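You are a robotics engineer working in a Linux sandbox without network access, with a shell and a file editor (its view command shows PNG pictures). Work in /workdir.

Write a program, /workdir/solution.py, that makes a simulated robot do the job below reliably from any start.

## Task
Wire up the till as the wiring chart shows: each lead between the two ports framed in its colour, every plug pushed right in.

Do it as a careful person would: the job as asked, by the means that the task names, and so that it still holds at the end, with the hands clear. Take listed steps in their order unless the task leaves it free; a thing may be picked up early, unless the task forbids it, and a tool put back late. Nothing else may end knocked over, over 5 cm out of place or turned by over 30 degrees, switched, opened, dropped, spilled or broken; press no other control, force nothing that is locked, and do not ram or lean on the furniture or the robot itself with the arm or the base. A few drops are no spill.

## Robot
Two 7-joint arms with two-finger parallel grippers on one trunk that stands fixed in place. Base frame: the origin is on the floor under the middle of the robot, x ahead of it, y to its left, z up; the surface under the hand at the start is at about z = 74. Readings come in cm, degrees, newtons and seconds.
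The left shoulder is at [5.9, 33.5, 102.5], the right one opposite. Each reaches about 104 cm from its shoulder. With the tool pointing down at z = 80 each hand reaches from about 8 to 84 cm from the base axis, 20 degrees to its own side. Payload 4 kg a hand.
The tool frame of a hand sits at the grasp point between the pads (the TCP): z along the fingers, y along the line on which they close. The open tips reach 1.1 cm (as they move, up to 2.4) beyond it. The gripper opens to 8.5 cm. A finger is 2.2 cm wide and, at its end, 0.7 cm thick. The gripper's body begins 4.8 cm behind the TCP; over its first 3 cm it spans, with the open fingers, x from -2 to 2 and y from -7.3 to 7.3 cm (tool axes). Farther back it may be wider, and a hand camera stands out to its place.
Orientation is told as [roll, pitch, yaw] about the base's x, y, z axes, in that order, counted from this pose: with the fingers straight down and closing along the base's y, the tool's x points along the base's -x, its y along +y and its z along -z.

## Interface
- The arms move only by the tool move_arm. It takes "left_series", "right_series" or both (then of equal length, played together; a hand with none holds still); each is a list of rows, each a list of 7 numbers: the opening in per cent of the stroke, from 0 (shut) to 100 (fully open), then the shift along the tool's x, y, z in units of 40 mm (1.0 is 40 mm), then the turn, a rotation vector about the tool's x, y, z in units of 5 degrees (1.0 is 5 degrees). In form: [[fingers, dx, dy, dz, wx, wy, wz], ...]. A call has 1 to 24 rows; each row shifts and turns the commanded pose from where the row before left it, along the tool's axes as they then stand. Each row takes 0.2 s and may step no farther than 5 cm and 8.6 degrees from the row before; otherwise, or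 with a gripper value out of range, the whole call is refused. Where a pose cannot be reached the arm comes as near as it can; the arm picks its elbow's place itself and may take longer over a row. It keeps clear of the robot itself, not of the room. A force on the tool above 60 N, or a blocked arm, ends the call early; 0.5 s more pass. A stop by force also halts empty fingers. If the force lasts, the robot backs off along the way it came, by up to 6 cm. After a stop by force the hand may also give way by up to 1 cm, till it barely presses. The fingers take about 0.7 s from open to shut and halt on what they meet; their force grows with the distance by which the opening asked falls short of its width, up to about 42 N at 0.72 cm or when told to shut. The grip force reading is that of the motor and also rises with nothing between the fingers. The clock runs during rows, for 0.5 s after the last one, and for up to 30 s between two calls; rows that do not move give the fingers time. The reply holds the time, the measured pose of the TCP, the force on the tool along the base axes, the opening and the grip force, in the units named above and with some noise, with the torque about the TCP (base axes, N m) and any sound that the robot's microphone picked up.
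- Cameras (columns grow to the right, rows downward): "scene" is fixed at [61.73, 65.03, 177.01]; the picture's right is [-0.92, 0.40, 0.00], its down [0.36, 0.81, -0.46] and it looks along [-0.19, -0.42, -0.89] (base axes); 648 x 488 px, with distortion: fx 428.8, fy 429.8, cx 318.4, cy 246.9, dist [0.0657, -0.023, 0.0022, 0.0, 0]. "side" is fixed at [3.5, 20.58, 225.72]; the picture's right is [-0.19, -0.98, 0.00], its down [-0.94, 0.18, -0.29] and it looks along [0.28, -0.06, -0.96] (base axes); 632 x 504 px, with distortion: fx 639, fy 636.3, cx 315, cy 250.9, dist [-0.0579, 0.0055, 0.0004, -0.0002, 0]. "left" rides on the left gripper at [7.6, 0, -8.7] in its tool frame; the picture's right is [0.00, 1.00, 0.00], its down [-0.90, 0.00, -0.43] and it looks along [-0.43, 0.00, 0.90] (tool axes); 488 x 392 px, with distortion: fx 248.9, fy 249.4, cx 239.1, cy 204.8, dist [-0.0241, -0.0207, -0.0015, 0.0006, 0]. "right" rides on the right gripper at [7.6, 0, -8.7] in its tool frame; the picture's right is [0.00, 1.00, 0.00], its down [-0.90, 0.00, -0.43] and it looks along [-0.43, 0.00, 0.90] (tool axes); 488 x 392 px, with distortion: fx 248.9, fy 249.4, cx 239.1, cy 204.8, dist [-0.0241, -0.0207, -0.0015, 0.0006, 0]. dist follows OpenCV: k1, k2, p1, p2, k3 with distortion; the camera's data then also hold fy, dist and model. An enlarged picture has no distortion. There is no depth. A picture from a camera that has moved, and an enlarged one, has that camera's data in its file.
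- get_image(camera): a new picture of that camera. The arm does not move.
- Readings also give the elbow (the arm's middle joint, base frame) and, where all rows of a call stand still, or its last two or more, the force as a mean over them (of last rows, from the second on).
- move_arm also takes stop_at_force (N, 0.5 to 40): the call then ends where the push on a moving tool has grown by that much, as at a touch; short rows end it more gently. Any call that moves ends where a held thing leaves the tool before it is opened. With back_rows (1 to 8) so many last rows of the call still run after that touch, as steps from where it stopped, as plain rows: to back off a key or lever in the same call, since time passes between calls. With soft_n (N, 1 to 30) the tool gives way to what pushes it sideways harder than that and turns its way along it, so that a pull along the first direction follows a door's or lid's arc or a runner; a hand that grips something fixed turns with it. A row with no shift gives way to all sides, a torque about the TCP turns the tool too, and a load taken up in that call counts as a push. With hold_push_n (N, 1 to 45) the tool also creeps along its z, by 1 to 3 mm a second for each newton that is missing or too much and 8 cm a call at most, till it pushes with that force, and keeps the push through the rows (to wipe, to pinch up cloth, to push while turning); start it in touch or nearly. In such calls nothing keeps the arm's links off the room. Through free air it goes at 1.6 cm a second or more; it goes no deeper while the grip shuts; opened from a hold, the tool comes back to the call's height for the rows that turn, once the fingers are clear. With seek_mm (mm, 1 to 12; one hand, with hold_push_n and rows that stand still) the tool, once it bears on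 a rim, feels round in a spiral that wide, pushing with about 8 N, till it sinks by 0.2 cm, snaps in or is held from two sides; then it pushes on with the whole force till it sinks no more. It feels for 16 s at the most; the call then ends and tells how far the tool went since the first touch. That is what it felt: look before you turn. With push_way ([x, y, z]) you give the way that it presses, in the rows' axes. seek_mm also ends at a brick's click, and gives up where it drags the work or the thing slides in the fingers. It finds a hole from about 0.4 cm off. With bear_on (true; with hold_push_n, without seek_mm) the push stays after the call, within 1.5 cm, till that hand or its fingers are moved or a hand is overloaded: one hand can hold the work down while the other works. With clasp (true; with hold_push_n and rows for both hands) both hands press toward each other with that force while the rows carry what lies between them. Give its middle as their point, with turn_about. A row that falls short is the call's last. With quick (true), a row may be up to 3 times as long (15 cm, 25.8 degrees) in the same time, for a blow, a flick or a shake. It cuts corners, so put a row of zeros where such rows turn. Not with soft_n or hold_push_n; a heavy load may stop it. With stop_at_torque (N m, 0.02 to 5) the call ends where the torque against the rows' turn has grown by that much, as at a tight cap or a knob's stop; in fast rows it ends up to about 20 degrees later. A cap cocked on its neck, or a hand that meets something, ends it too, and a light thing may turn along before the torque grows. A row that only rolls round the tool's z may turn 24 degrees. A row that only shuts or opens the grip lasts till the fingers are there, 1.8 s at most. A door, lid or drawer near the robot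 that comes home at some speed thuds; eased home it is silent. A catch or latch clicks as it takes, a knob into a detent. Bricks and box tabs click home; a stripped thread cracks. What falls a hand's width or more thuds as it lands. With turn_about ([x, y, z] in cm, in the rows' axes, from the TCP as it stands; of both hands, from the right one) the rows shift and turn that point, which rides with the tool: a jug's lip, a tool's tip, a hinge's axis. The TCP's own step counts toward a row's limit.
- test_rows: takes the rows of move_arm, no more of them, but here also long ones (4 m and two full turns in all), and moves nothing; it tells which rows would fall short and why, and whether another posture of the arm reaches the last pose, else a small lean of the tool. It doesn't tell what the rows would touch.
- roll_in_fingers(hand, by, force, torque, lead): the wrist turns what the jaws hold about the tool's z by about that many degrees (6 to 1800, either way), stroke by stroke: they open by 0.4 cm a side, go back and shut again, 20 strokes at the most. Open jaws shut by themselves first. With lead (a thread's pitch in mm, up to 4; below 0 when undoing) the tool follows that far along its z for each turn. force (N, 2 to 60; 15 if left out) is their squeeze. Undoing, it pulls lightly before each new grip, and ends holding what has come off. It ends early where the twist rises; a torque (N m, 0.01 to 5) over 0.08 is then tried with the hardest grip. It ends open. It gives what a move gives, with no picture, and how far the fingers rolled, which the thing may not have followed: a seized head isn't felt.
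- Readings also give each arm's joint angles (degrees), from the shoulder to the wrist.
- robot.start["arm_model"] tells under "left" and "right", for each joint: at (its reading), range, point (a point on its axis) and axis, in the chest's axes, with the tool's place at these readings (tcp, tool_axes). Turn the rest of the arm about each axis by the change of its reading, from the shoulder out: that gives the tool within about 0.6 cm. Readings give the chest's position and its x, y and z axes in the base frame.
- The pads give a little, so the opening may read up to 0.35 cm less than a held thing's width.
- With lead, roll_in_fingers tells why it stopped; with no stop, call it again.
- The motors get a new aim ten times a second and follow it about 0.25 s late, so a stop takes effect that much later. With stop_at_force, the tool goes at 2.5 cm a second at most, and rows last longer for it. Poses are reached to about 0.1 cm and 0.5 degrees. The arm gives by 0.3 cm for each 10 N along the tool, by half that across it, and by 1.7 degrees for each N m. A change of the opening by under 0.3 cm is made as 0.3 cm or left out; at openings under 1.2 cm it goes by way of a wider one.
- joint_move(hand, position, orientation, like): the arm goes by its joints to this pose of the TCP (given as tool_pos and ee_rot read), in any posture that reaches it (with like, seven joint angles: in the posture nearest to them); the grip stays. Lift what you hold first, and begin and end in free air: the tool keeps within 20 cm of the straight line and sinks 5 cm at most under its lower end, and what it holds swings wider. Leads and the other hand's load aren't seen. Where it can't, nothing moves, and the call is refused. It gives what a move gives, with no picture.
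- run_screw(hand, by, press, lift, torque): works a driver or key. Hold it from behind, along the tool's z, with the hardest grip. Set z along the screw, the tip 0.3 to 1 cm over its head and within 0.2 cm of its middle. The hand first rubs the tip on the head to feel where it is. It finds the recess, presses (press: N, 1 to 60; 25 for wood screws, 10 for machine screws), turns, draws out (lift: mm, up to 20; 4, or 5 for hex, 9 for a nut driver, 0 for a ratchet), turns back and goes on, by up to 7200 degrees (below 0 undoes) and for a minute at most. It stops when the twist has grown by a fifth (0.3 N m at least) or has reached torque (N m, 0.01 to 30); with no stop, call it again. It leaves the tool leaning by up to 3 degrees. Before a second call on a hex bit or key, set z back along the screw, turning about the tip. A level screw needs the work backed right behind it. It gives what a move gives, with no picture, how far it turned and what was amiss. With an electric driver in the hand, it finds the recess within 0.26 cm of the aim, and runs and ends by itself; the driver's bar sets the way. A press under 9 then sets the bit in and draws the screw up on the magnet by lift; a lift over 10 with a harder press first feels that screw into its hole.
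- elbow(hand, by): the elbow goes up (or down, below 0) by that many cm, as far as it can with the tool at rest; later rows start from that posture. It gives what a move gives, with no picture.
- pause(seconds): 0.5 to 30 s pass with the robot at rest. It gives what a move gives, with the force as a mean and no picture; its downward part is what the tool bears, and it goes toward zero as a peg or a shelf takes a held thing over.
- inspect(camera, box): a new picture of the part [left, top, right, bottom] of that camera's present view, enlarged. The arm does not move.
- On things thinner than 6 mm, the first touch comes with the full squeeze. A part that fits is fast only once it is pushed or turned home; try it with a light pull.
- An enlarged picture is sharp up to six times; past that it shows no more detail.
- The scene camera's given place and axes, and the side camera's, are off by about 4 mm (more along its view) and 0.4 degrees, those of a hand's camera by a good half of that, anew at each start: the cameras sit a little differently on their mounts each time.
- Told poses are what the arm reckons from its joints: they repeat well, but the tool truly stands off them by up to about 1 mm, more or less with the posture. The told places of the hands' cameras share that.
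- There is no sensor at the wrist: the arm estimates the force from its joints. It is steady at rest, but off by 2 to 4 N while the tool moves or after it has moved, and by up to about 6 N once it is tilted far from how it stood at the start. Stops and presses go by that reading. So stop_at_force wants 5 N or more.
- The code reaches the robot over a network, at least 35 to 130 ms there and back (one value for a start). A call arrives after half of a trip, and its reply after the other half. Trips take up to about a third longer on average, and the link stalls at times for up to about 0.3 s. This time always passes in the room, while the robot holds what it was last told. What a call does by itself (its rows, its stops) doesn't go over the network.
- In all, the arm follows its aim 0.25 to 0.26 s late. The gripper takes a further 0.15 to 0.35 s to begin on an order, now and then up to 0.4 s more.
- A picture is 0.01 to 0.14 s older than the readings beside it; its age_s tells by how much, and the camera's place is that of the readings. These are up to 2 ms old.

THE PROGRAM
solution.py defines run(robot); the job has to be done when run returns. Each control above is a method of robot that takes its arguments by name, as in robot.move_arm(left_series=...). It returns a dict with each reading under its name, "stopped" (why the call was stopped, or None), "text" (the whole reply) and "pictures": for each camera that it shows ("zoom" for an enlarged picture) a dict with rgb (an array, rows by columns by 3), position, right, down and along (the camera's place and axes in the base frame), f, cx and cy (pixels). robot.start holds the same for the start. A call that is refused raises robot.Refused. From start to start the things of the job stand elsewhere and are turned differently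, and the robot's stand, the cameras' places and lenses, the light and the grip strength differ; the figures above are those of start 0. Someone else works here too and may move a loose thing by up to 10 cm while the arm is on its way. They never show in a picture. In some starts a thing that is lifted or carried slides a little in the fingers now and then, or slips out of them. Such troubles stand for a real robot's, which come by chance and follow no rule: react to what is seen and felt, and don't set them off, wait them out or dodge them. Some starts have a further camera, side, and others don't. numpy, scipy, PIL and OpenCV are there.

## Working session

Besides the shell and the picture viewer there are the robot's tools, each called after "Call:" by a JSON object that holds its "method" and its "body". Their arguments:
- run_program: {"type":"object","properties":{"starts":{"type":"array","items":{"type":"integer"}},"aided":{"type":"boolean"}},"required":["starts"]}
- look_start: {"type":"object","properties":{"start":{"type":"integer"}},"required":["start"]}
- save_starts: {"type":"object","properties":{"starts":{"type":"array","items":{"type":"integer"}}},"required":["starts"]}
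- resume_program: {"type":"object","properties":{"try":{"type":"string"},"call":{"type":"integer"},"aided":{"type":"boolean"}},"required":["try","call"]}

Start 0 reads:
time: 0.0
left_tool_pos: [42.76, 16.84, 113.01]
left_ee_rot: [-0.1, -0.1, 0.0]
left_force: [0.0, 0.0, 0.0]
left_wrist_torque: [0.0, 0.0, 0.0]
left_finger_gap: 8.51
left_grasp_force: 0.2
left_joint angles: [-7.5, 16.2, -43.2, 76.6, 11.0, 91.3, 145.7]
left_elbow: [17.09, 35.21, 143.01]
right_tool_pos: [43.72, -14.2, 110.09]
right_ee_rot: [0.0, 0.0, 0.0]
right_force: [0.0, 0.0, 0.0]
right_wrist_torque: [0.0, 0.0, 0.0]
right_finger_gap: 8.51
right_grasp_force: 0.0
right_joint angles: [1.4, 18.2, -35.8, 78.1, 10.6, 87.0, 143.6]
right_elbow: [18.81, -33.4, 142.6]
chest position: [0.01, 0.0, 102.49]
chest axes: [[1.0, -0.0002, 0.0], [0.0002, 1.0, 0.0], [0.0, 0.0, 1.0]]
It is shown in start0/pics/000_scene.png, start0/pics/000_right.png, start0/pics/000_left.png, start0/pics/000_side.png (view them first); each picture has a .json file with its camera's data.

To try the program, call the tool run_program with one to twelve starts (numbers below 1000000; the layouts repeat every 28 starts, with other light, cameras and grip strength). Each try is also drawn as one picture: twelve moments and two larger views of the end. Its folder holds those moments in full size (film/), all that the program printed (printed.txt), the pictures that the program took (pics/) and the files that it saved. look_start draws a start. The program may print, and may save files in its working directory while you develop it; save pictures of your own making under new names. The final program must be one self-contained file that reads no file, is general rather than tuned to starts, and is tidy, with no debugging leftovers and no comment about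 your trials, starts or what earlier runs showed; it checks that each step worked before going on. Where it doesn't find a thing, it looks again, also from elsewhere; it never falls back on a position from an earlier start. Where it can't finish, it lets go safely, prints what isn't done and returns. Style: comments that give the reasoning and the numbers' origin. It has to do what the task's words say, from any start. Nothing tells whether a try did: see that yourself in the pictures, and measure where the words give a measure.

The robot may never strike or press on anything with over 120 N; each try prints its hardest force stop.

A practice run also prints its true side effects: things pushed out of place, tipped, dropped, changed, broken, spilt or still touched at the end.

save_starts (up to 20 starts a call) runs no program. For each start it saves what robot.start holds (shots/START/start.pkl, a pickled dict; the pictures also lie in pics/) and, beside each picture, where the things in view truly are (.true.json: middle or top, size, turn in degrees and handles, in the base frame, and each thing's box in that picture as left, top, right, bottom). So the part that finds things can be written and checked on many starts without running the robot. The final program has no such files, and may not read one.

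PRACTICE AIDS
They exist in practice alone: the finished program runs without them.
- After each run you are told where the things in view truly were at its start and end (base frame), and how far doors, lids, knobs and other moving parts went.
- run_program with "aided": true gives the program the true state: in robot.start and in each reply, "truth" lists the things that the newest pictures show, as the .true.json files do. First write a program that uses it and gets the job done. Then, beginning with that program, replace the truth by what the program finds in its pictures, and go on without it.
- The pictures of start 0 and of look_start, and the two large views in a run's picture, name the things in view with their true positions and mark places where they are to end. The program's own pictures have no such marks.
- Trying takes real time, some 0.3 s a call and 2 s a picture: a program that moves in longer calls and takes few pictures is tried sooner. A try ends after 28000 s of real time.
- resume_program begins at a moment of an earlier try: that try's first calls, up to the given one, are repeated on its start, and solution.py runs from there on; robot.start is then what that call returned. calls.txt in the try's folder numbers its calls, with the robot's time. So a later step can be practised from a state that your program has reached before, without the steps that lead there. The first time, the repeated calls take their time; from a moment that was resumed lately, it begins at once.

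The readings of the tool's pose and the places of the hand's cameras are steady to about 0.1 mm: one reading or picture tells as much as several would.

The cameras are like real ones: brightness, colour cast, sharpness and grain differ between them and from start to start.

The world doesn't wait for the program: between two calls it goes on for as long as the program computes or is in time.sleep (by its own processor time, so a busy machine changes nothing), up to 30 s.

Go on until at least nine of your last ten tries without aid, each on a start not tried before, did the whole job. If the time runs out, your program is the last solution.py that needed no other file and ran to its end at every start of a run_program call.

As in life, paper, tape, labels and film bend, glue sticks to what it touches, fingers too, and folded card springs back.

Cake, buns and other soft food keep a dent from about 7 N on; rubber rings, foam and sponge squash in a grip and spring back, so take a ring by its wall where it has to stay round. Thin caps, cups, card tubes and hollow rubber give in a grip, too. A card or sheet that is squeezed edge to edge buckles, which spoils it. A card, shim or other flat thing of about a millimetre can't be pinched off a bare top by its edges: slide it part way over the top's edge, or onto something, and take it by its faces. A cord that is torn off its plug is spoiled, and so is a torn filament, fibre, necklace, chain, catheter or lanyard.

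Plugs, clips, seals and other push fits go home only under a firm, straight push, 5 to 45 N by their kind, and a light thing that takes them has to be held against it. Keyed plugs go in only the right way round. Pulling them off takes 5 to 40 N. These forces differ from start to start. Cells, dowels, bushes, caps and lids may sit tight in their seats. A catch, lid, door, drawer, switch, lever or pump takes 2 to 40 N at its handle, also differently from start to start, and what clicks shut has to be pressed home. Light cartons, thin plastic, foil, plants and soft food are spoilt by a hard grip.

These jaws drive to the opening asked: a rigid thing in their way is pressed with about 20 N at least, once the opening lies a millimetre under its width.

```bash
cd /workdir; ls -laR . | head -50; cat start0/pics/*.json; nproc; free -g; python3 -c "import cv2, scipy, numpy; print(cv2.__version__, scipy.__version__, numpy.__version__)"
```

```text
.:
total 16
drwxr-xr-x  4 agent agent 4096 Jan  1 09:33 .
drwxr-xr-x 22 root  root  4096 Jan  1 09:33 ..
drwxr-xr-x  2 agent agent 4096 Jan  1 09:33 pics
drwxr-xr-x  3 agent agent 4096 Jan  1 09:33 start0

./pics:
total 8
drwxr-xr-x 2 agent agent 4096 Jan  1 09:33 .
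drwxr-xr-x 4 agent agent 4096 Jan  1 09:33 ..

./start0:
total 12
drwxr-xr-x 3 agent agent 4096 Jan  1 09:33 .
drwxr-xr-x 4 agent agent 4096 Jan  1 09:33 ..
drwxr-xr-x 2 agent agent 4096 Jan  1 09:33 pics

./start0/pics:
total 1416
drwxr-xr-x 2 agent agent   4096 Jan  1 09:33 .
drwxr-xr-x 3 agent agent   4096 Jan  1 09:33 ..
-rw-r--r-- 1 agent agent    275 Jan  1  1970 000_left.json
-rw-r--r-- 1 agent agent 239743 Jan  1  1970 000_left.png
-rw-r--r-- 1 agent agent    271 Jan  1  1970 000_right.json
-rw-r--r-- 1 agent agent 251527 Jan  1  1970 000_right.png
-rw-r--r-- 1 agent agent    267 Jan  1  1970 000_scene.json
-rw-r--r-- 1 agent agent 464700 Jan  1  1970 000_scene.png
-rw-r--r-- 1 agent agent    274 Jan  1  1970 000_side.json
-rw-r--r-- 1 agent agent 461075 Jan  1  1970 000_side.png
{"position": [35.19, 16.88, 121.68], "right": [-0.0001, 1.0, -0.0017], "down": [0.9011, 0.0008, 0.4336], "along": [0.4336, -0.0015, -0.9011], "f": 248.9, "cx": 239.1, "cy": 204.8, "fy": 249.4, "dist": [-0.0241, -0.0207, -0.0015, 0.0006, 0], "model": "radial", "age_s": 0.017}{"position": [36.18, -14.2, 118.8], "right": [0.0009, 1.0, 0.0005], "down": [0.9022, -0.001, 0.4313], "along": [0.4313, 0.0001, -0.9022], "f": 248.9, "cx": 239.1, "cy": 204.8, "fy": 249.4, "dist": [-0.0241, -0.0207, -0.0015, 0.0006, 0], "model": "radial", "age_s": 0.013}{"position": [61.73, 65.03, 177.01], "right": [-0.9154, 0.4025, 0.0], "down": [0.357, 0.812, -0.4618], "along": [-0.1859, -0.4228, -0.887], "f": 428.8, "cx": 318.4, "cy": 246.9, "fy": 429.8, "dist": [0.0657, -0.023, 0.0022, 0.0, 0], "model": "radial", "age_s": 0.066}{"position": [3.5, 20.58, 225.72], "right": [-0.1915, -0.9815, 0.0], "down": [-0.9396, 0.1833, -0.2891], "along": [0.2838, -0.0554, -0.9573], "f": 639.0, "cx": 315.0, "cy": 250.9, "fy": 636.3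, "dist": [-0.0579, 0.0055, 0.0004, -0.0002, 0], "model": "radial", "age_s": 0.062}2
               total        used        free      shared  buff/cache   available
Mem:               3           0           3           0           0           3
Swap:              0           0           0
4.12.0 1.16.1 2.3.5
```

View /workdir/start0/pics/000_scene.png

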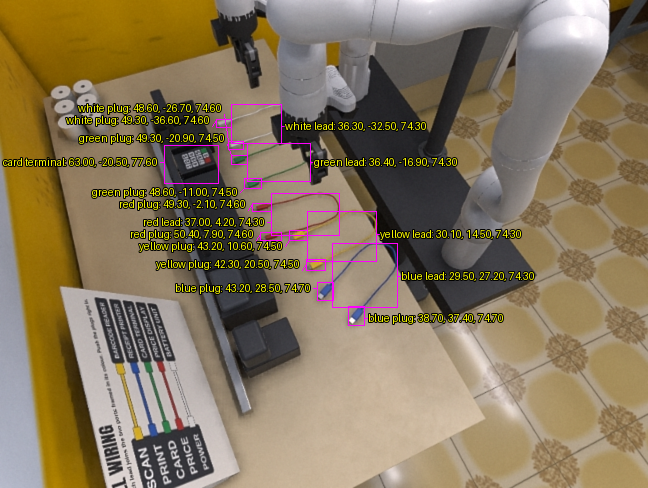

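View /workdir/start0/pics/000_right.png

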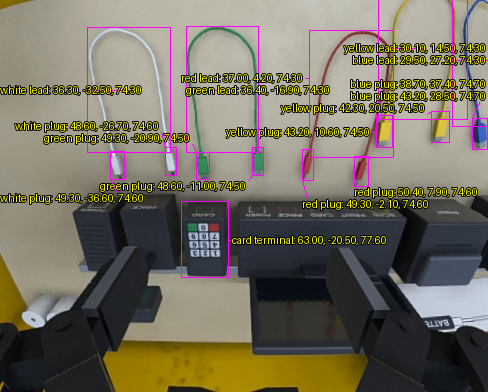

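View /workdir/start0/pics/000_left.png

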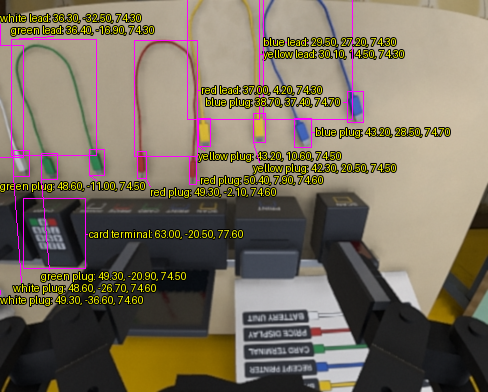

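View /workdir/start0/pics/000_side.png

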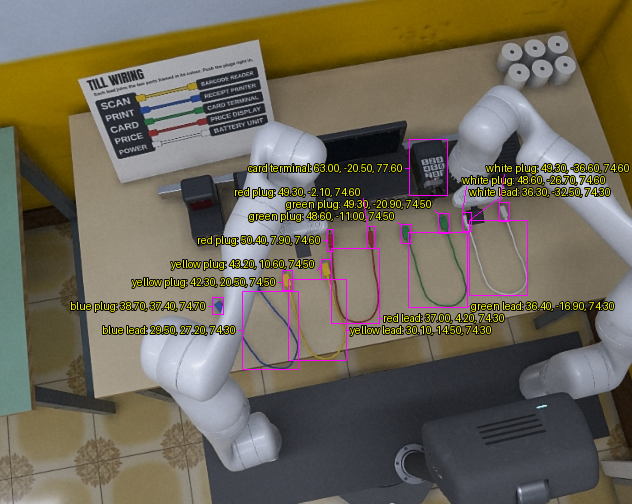

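Call:
{"method": "save_starts", "body": {"starts": [0,1,2,3,4,5,6,7,8,9,10,11,12,13]}}

```text
shots/0: start.pkl, pics/000_scene.true.json, pics/000_right.true.json, pics/000_left.true.json, pics/000_side.true.json
shots/1: start.pkl, pics/000_scene.true.json, pics/000_right.true.json, pics/000_left.true.json, pics/000_side.true.json
shots/2: start.pkl, pics/000_scene.true.json, pics/000_right.true.json, pics/000_left.true.json, pics/000_side.true.json
shots/3: start.pkl, pics/000_scene.true.json, pics/000_right.true.json, pics/000_left.true.json, pics/000_side.true.json
shots/4: start.pkl, pics/000_scene.true.json, pics/000_right.true.json, pics/000_left.true.json, pics/000_side.true.json
shots/5: start.pkl, pics/000_scene.true.json, pics/000_right.true.json, pics/000_left.true.json, pics/000_side.true.json
shots/6: start.pkl, pics/000_scene.true.json, pics/000_right.true.json, pics/000_left.true.json, pics/000_side.true.json
shots/7: start.pkl, pics/000_scene.true.json, pics/000_right.true.json, pics/000_left.true.json, pics/000_side.true.json
shots/8: start.pkl, pics/000_scene.true.json, pics/000_right.true.json, pics/000_left.true.json, pics/000_side.true.json
shots/9: start.pkl, pics/000_scene.true.json, pics/000_right.true.json, pics/000_left.true.json, pics/000_side.true.json
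shots/10: start.pkl, pics/000_scene.true.json, pics/000_right.true.json, pics/000_left.true.json, pics/000_side.true.json
shots/11: start.pkl, pics/000_scene.true.json, pics/000_right.true.json, pics/000_left.true.json, pics/000_side.true.json
shots/12: start.pkl, pics/000_scene.true.json, pics/000_right.true.json, pics/000_left.true.json, pics/000_side.true.json
shots/13: start.pkl, pics/000_scene.true.json, pics/000_right.true.json, pics/000_left.true.json, pics/000_side.true.json
```

```bash
cd /workdir; ls shots/0 shots/0/pics; cat shots/0/pics/000_scene.true.json; python3 -c "
import pickle
d=pickle.load(open('shots/0/start.pkl','rb'))
for k,v in d.items():
    if k=='pictures':
        for c,p in v.items(): print(c,{a:(b if a!='rgb' else b.shape) for a,b in p.items()})
    else: print(repr(k),v)
"
```

```text
shots/0:
pics
start.pkl

shots/0/pics:
000_left.json
000_left.png
000_left.true.json
000_right.json
000_right.png
000_right.true.json
000_scene.json
000_scene.png
000_scene.true.json
000_side.json
000_side.png
000_side.true.json
{"time_s": 0.0, "things": [{"name": "yellow lead", "centre": [30.1, 14.5, 74.3], "corners": [[40.8, 10.4, 74.5], [40.0, 20.3, 74.5], [23.2, 17.5, 74.2], [23.6, 10.8, 74.2]], "top_z": 74.6, "box": [307, 211, 376, 261]}, {"name": "yellow plug", "centre": [43.2, 10.6, 74.5], "size": [1.8, 1.1, 5.1], "yaw": -87.0, "tilt": 90, "foot_top_z": [74.0, 75.1], "box": [289, 230, 307, 240]}, {"name": "yellow plug", "centre": [42.3, 20.5, 74.5], "size": [1.8, 1.1, 5.1], "yaw": -85.0, "tilt": 90, "foot_top_z": [74.0, 75.1], "box": [306, 259, 325, 270]}, {"name": "blue lead", "centre": [29.5, 27.2, 74.3], "corners": [[40.9, 27.4, 74.7], [36.4, 36.3, 74.7], [21.7, 26.1, 74.2], [25.2, 21.1, 74.2]], "top_z": 74.7, "box": [332, 243, 397, 307]}, {"name":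 "blue plug", "centre": [43.2, 28.5, 74.7], "size": [1.7, 1.4, 5.5], "yaw": -63.0, "tilt": 90, "foot_top_z": [74.0, 75.4], "box": [317, 282, 333, 300]}, {"name": "blue plug", "centre": [38.7, 37.4, 74.7], "size": [1.7, 1.4, 5.5], "yaw": -63.0, "tilt": 90, "foot_top_z": [74.0, 75.4], "box": [348, 306, 364, 325]}, {"name": "green lead", "centre": [36.4, -16.9, 74.3], "corners": [[47.0, -21.1, 74.5], [46.2, -11.1, 74.5], [29.6, -13.9, 74.2], [29.9, -21.1, 74.2]], "top_z": 74.6, "box": [247, 143, 310, 181]}, {"name": "green plug", "centre": [48.6, -11.0, 74.5], "size": [1.8, 1.1, 5.1], "yaw": -86.0, "tilt": 90, "foot_top_z": [74.0, 75.1], "box": [244, 178, 261, 188]}, {"name": "green plug", "centre": [49.3, -20.9, 74.5], "size": [1.8, 1.1, 5.1], "yaw": -86.0, "tilt": 90, "foot_top_z": [74.0, 75.1], "box": [231, 155, 247, 164]}, {"name": "red lead", "centre": [37.0, 4.2, 74.3], "corners": [[47.8, 8.2, 74.6], [30.3, 8.3, 74.2], [29.4, 2.0, 74.2], [46.7, -1.8, 74.6]], "top_z": 74.6, "box": [271, 193, 339, 235]}, {"name": "red plug", "centre": [50.4, 7.9, 74.6], "size": [1.2, 1.2, 5.6], "yaw": -96.0, "tilt": 90, "foot_top_z": [74.0, 75.2], "box": [260, 232, 281, 240]}, {"name": "red plug", "centre": [49.3, -2.1, 74.6], "size": [1.2, 1.2, 5.6], "yaw": -96.0, "tilt": 90, "foot_top_z": [74.0, 75.2], "box": [252, 203, 271, 211]}, {"name": "white lead", "centre": [36.3, -32.5, 74.3], "corners": [[46.9, -36.8, 74.6], [46.2, -26.8, 74.6], [29.5, -29.5, 74.2], [29.8, -36.7, 74.2]], "top_z": 74.7, "box": [231, 104, 281, 143]}, {"name": "white plug", "centre": [48.6, -26.7, 74.6], "size": [1.3, 1.3, 5.2], "yaw": -86.0, "tilt": 90, "foot_top_z": [74.0, 75.3], "box": [228, 141, 243, 149]}, {"name": "white plug", "centre": [49.3, -36.6, 74.6], "size": [1.3, 1.3, 5.2], "yaw": -86.0, "tilt": 90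, "foot_top_z": [74.0, 75.3], "box": [216, 119, 231, 127]}, {"name": "card terminal", "centre": [63.0, -20.5, 77.6], "size": [7.6, 13.0, 7.2], "yaw": -90.0, "tilt": 0, "foot_top_z": [74.0, 81.2], "box": [164, 145, 218, 183]}]}'stopped' None
'text' time: 0.0
left_tool_pos: [42.76, 16.84, 113.01]
left_ee_rot: [-0.1, -0.1, 0.0]
left_force: [0.0, 0.0, 0.0]
left_wrist_torque: [0.0, 0.0, 0.0]
left_finger_gap: 8.51
left_grasp_force: 0.2
left_joint angles: [-7.5, 16.2, -43.2, 76.6, 11.0, 91.3, 145.7]
left_elbow: [17.09, 35.21, 143.01]
right_tool_pos: [43.72, -14.2, 110.09]
right_ee_rot: [0.0, 0.0, 0.0]
right_force: [0.0, 0.0, 0.0]
right_wrist_torque: [0.0, 0.0, 0.0]
right_finger_gap: 8.51
right_grasp_force: 0.0
right_joint angles: [1.4, 18.2, -35.8, 78.1, 10.6, 87.0, 143.6]
right_elbow: [18.81, -33.4, 142.6]
chest position: [0.01, 0.0, 102.49]
chest axes: [[1.0, -0.0002, 0.0], [0.0002, 1.0, 0.0], [0.0, 0.0, 1.0]]
'time' 0.0
'left_tool_pos' [42.76, 16.84, 113.01]
'left_ee_rot' [-0.1, -0.1, 0.0]
'left_force' [0.0, 0.0, 0.0]
'left_wrist_torque' [0.0, 0.0, 0.0]
'left_finger_gap' 8.51
'left_grasp_force' 0.2
'left_joint angles' [-7.5, 16.2, -43.2, 76.6, 11.0, 91.3, 145.7]
'left_elbow' [17.09, 35.21, 143.01]
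'right_tool_pos' [43.72, -14.2, 110.09]
'right_ee_rot' [0.0, 0.0, 0.0]
'right_force' [0.0, 0.0, 0.0]
'right_wrist_torque' [0.0, 0.0, 0.0]
'right_finger_gap' 8.51
'right_grasp_force' 0.0
'right_joint angles' [1.4, 18.2, -35.8, 78.1, 10.6, 87.0, 143.6]
'right_elbow' [18.81, -33.4, 142.6]
'chest position' [0.01, 0.0, 102.49]
'chest axes' [[1.0, -0.0002, 0.0], [0.0002, 1.0, 0.0], [0.0, 0.0, 1.0]]
scene {'position': array([ 61.73,  65.03, 177.01]), 'right': array([-0.9154,  0.4025,  0.    ]), 'down': array([ 0.357 ,  0.812 , -0.4618]), 'along': array([-0.1859, -0.4228, -0.887 ]), 'f': 428.8, 'cx': 318.4, 'cy': 246.9, 'fy': 429.8, 'dist': array([ 0.0657, -0.023 ,  0.0022,  0.    ,  0.    ]), 'model': 'radial', 'age_s': 0.066, 'rgb': (488, 648, 3)}
right {'position': array([ 36.18, -14.2 , 118.8 ]), 'right': array([9.e-04, 1.e+00, 5.e-04]), 'down': array([ 0.9022, -0.001 ,  0.4313]), 'along': array([ 4.313e-01,  1.000e-04, -9.022e-01]), 'f': 248.9, 'cx': 239.1, 'cy': 204.8, 'fy': 249.4, 'dist': array([-0.0241, -0.0207, -0.0015,  0.0006,  0.    ]), 'model': 'radial', 'age_s': 0.013, 'rgb': (392, 488, 3)}
left {'position': array([ 35.19,  16.88, 121.68]), 'right': array([-1.0e-04,  1.0e+00, -1.7e-03]), 'down': array([9.011e-01, 8.000e-04, 4.336e-01]), 'along': array([ 0.4336, -0.0015, -0.9011]), 'f': 248.9, 'cx': 239.1, 'cy': 204.8, 'fy': 249.4, 'dist': array([-0.0241, -0.0207, -0.0015,  0.0006,  0.    ]), 'model': 'radial', 'age_s': 0.017, 'rgb': (392, 488, 3)}
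side {'position': array([  3.5 ,  20.58, 225.72]), 'right': array([-0.1915, -0.9815,  0.    ]), 'down': array([-0.9396,  0.1833, -0.2891]), 'along': array([ 0.2838, -0.0554, -0.9573]), 'f': 639.0, 'cx': 315.0, 'cy': 250.9, 'fy': 636.3, 'dist': array([-0.0579,  0.0055,  0.0004, -0.0002,  0.    ]), 'model': 'radial', 'age_s': 0.062, 'rgb': (504, 632, 3)}
'arm_model' {'left': {'at': [-7.48, 16.15, -43.2, 76.55, 10.97, 91.31, 145.68], 'range': [[-175.0, 175.0], [-126.0, 126.0], [-175.0, 175.0], [2.0, 145.0], [-175.0, 175.0], [-117.0, 117.0], [-175.0, 175.0]], 'point': [[6.0, 33.0, -12.84], [5.93, 33.53, 0.0], [11.65, 34.93, 20.21], [17.1, 35.17, 40.54], [33.96, 22.92, 41.2], [42.7, 16.94, 41.48], [42.73, 16.89, 24.73]], 'axis': [[0.0, 0.0, -1.0], [-0.1301, 0.9915, 0.0], [0.2758, 0.0362, 0.9605], [0.5571, 0.8083, -0.1904], [0.8259, -0.5632, 0.0261], [0.5634, 0.8262, -0.0003], [0.0026, -0.0021, -1.0]], 'slides': [False, False, False, False, False, False, False], 'tcp': [42.77, 16.86, 10.53], 'tool_axes': [[-1.0, -0.0006, -0.0026], [-0.0006, 1.0, -0.0021], [0.0026, -0.0021, -1.0]]}, 'right': {'at': [1.35, 18.23, -35.82, 78.09, 10.56, 86.99, 143.63], 'range': [[-175.0, 175.0], [-126.0, 126.0], [-175.0, 175.0], [2.0, 145.0], [-175.0, 175.0], [-117.0, 117.0], [-175.0, 175.0]], 'point': [[6.0, -33.0, -12.84], [6.01, -33.54, 0.0], [12.61, -34.02, 19.98], [18.82, -33.36, 40.08], [35.22, -20.51, 39.11], [43.73, -14.23, 38.56], [43.72, -14.21, 21.81]], 'axis': [[0.0, 0.0, 1.0], [-0.0236, 0.9997, 0.0], [-0.3127, -0.0074, -0.9498], [-0.5748, 0.7975, 0.1831], [-0.8044, -0.5918, 0.0522], [-0.5926, 0.8055, 0.0], [-0.0001, -0.0001, 1.0]], 'slides': [False, False, False, False, False, False, False], 'tcp': [43.72, -14.21, 7.61], 'tool_axes': [[-1.0, 0.0005, -0.0001], [0.0005, 1.0, 0.0001], [0.0001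, 0.0001, -1.0]]}}
```

Call:
{"method": "save_starts", "body": {"starts": [14,15,16,17,18,19,20,21,22,23,24,25,26,27]}}

```text
shots/14: start.pkl, pics/000_scene.true.json, pics/000_right.true.json, pics/000_left.true.json, pics/000_side.true.json
shots/15: start.pkl, pics/000_scene.true.json, pics/000_right.true.json, pics/000_left.true.json, pics/000_side.true.json
shots/16: start.pkl, pics/000_scene.true.json, pics/000_right.true.json, pics/000_left.true.json, pics/000_side.true.json
shots/17: start.pkl, pics/000_scene.true.json, pics/000_right.true.json, pics/000_left.true.json, pics/000_side.true.json
shots/18: start.pkl, pics/000_scene.true.json, pics/000_right.true.json, pics/000_left.true.json, pics/000_side.true.json
shots/19: start.pkl, pics/000_scene.true.json, pics/000_right.true.json, pics/000_left.true.json, pics/000_side.true.json
shots/20: start.pkl, pics/000_scene.true.json, pics/000_right.true.json, pics/000_left.true.json, pics/000_side.true.json
shots/21: start.pkl, pics/000_scene.true.json, pics/000_right.true.json, pics/000_left.true.json, pics/000_side.true.json
shots/22: start.pkl, pics/000_scene.true.json, pics/000_right.true.json, pics/000_left.true.json, pics/000_side.true.json
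shots/23: start.pkl, pics/000_scene.true.json, pics/000_right.true.json, pics/000_left.true.json, pics/000_side.true.json
shots/24: start.pkl, pics/000_scene.true.json, pics/000_right.true.json, pics/000_left.true.json, pics/000_side.true.json
shots/25: start.pkl, pics/000_scene.true.json, pics/000_right.true.json, pics/000_left.true.json, pics/000_side.true.json
shots/26: start.pkl, pics/000_scene.true.json, pics/000_right.true.json, pics/000_left.true.json, pics/000_side.true.json
shots/27: start.pkl, pics/000_scene.true.json, pics/000_right.true.json, pics/000_left.true.json, pics/000_side.true.json
```

```bash
cd /workdir; mkdir -p view; cat > mont.py <<'E'
import pickle,sys,numpy as np
from PIL import Image
def mont(ims,cols,out):
    h=max(i.shape[0] for i in ims); w=max(i.shape[1] for i in ims)
    rows=(len(ims)+cols-1)//cols
    M=np.zeros((rows*h,cols*w,3),np.uint8)
    for k,i in enumerate(ims):
        M[k//cols*h:k//cols*h+i.shape[0],k%cols*w:k%cols*w+i.shape[1]]=i
    Image.fromarray(M).save(out)
if __name__=='__main__':
    for g in range(0,28,12):
        ims=[pickle.load(open(f'shots/{s}/start.pkl','rb'))['pictures']['right']['rgb'] for s in range(g,min(g+12,28))]
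        mont(ims,4,f'view/r{g}.png')
E
python3 mont.py
python3 -c "
import pickle,json
for s in range(28):
    d=pickle.load(open(f'shots/{s}/start.pkl','rb'))
    print(s,d['left_tool_pos'],d['right_tool_pos'],d['chest position'],d['left_ee_rot'],list(d['pictures']),d['pictures']['left']['f'],d['pictures']['left']['rgb'].shape, d['arm_model']['left']['point'][1])
"
```

```text
0 [42.76, 16.84, 113.01] [43.72, -14.2, 110.09] [0.01, 0.0, 102.49] [-0.1, -0.1, 0.0] ['scene', 'right', 'left', 'side'] 248.9 (392, 488, 3) [5.93, 33.53, 0.0]
1 [37.44, 3.23, 105.53] [37.66, -26.49, 112.36] [0.01, -0.01, 102.49] [0.0, 0.0, -0.1] ['scene', 'right', 'left', 'side'] 248.9 (392, 488, 3) [6.31, 33.44, 0.0]
2 [40.61, 21.64, 108.54] [44.49, -11.49, 105.68] [-0.01, -0.0, 102.45] [0.0, 0.0, -0.1] ['scene', 'right', 'left', 'side'] 248.9 (392, 488, 3) [5.7, 33.44, 0.0]
3 [40.29, 22.09, 110.54] [44.4, -12.05, 105.44] [0.0, -0.0, 102.48] [0.0, -0.1, 0.0] ['scene', 'right', 'left', 'side'] 248.9 (392, 488, 3) [5.86, 33.52, 0.0]
4 [42.56, 17.36, 108.22] [43.12, -15.89, 107.2] [-0.01, -0.0, 102.49] [0.0, 0.1, -0.1] ['scene', 'right', 'left', 'side'] 248.9 (392, 488, 3) [5.82, 33.51, 0.0]
5 [48.73, 23.98, 107.44] [52.21, -14.95, 103.54] [-0.01, -0.0, 102.5] [0.0, 0.0, 0.0] ['scene', 'right', 'left', 'side'] 248.9 (392, 488, 3) [5.79, 33.49, 0.0]
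6 [52.14, 15.39, 103.98] [41.12, -20.62, 107.77] [-0.02, -0.01, 102.48] [-0.1, -0.1, 0.0] ['scene', 'right', 'left', 'side'] 248.9 (392, 488, 3) [6.0, 33.54, 0.0]
7 [44.44, 11.8, 108.48] [41.3, -20.17, 110.56] [0.01, 0.0, 102.48] [0.0, -0.1, -0.1] ['scene', 'right', 'left', 'side'] 248.9 (392, 488, 3) [6.05, 33.53, 0.0]
8 [40.36, 22.0, 113.22] [43.85, -13.87, 113.09] [0.0, 0.01, 102.49] [0.0, 0.0, -0.1] ['scene', 'right', 'left', 'side'] 248.9 (392, 488, 3) [6.06, 33.53, 0.0]
9 [50.61, 34.87, 104.46] [42.57, -17.39, 106.74] [0.0, -0.01, 102.48] [-0.1, -0.1, 0.0] ['scene', 'right', 'left', 'side'] 248.9 (392, 488, 3) [5.63, 33.39, 0.0]
10 [44.89, 9.93, 105.39] [36.88, -27.54, 113.65] [-0.01, -0.0, 102.49] [0.0, 0.1, 0.0] ['scene', 'right', 'left', 'side'] 248.9 (392, 488, 3) [6.15, 33.52, 0.0]
11 [43.95, 13.44, 109.2] [49.27, -22.93, 104.09] [0.02, 0.01, 102.49] [0.0, -0.1, -0.1] ['scene', 'right', 'left', 'side'] 248.9 (392, 488, 3) [6.04, 33.54, 0.0]
12 [43.17, 15.82, 105.44] [40.8, -21.23, 112.42] [0.01, 0.01, 102.48] [0.0, 0.0, 0.0] ['scene', 'right', 'left', 'side'] 248.9 (392, 488, 3) [5.85, 33.52, 0.0]
13 [48.33, 24.9, 106.55] [41.2, -20.44, 108.53] [0.0, 0.0, 102.48] [0.0, 0.0, 0.0] ['scene', 'right', 'left', 'side'] 248.9 (392, 488, 3) [5.94, 33.53, 0.0]
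14 [42.78, 16.87, 112.09] [41.88, -18.92, 113.98] [-0.02, -0.01, 102.48] [0.0, 0.0, 0.0] ['scene', 'right', 'left', 'side'] 248.9 (392, 488, 3) [6.05, 33.54, 0.0]
15 [48.03, 25.43, 108.61] [42.54, -17.44, 106.13] [-0.01, 0.02, 102.48] [0.0, -0.1, 0.0] ['scene', 'right', 'left', 'side'] 248.9 (392, 488, 3) [5.75, 33.48, 0.0]
16 [43.71, 14.33, 111.26] [48.39, -24.79, 105.71] [-0.01, -0.01, 102.5] [0.0, 0.0, 0.0] ['scene', 'right', 'left', 'side'] 248.9 (392, 488, 3) [6.01, 33.54, 0.0]
17 [41.05, 20.72, 113.95] [41.94, -18.87, 110.07] [-0.0, -0.01, 102.49] [0.0, 0.0, 0.1] ['scene', 'right', 'left', 'side'] 248.9 (392, 488, 3) [5.95, 33.54, 0.0]
18 [41.54, 19.66, 109.16] [48.06, -25.39, 107.03] [0.01, -0.01, 102.46] [0.0, 0.0, 0.0] ['scene', 'right', 'left', 'side'] 248.9 (392, 488, 3) [5.76, 33.48, 0.0]
19 [44.94, 10.03, 106.03] [40.74, -21.35, 112.75] [-0.0, -0.02, 102.47] [-0.2, 0.0, 0.0] ['scene', 'right', 'left', 'side'] 248.9 (392, 488, 3) [6.13, 33.52, 0.0]
20 [43.03, 16.23, 110.71] [44.74, -30.91, 111.19] [-0.01, 0.01, 102.5] [-0.1, 0.0, 0.0] ['scene', 'right', 'left', 'side'] 248.9 (392, 488, 3) [6.08, 33.53, 0.0]
21 [41.7, 19.39, 110.35] [50.46, -19.97, 104.02] [-0.01, -0.01, 102.47] [-0.1, -0.1, -0.1] ['scene', 'right', 'left', 'side'] 248.9 (392, 488, 3) [5.91, 33.53, 0.0]
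22 [44.1, 13.06, 104.41] [37.51, -26.65, 112.8] [0.01, 0.01, 102.47] [0.0, 0.0, 0.0] ['scene', 'right', 'left', 'side'] 248.9 (392, 488, 3) [5.98, 33.54, 0.0]
23 [47.7, 25.99, 109.7] [44.24, -12.41, 109.1] [0.01, -0.0, 102.49] [0.1, -0.1, 0.1] ['scene', 'right', 'left', 'side'] 248.9 (392, 488, 3) [5.72, 33.46, 0.0]
24 [43.85, 13.72, 105.7] [49.61, -22.13, 106.58] [-0.0, 0.01, 102.49] [0.0, 0.0, 0.0] ['scene', 'right', 'left', 'side'] 248.9 (392, 488, 3) [6.0, 33.54, 0.0]
25 [41.55, 19.7, 113.84] [42.17, -18.34, 111.79] [0.01, -0.01, 102.47] [0.0, 0.0, 0.0] ['scene', 'right', 'left', 'side'] 248.9 (392, 488, 3) [5.96, 33.54, 0.0]
26 [41.5, 19.87, 113.72] [48.05, -25.35, 103.94] [0.01, 0.02, 102.49] [-0.1, 0.0, -0.1] ['scene', 'right', 'left', 'side'] 248.9 (392, 488, 3) [6.0, 33.54, 0.0]
27 [51.28, 31.56, 105.13] [43.57, -14.73, 111.6] [-0.01, 0.0, 102.5] [-0.1, -0.1, 0.1] ['scene', 'right', 'left', 'side'] 248.9 (392, 488, 3) [5.66, 33.42, 0.0]
```

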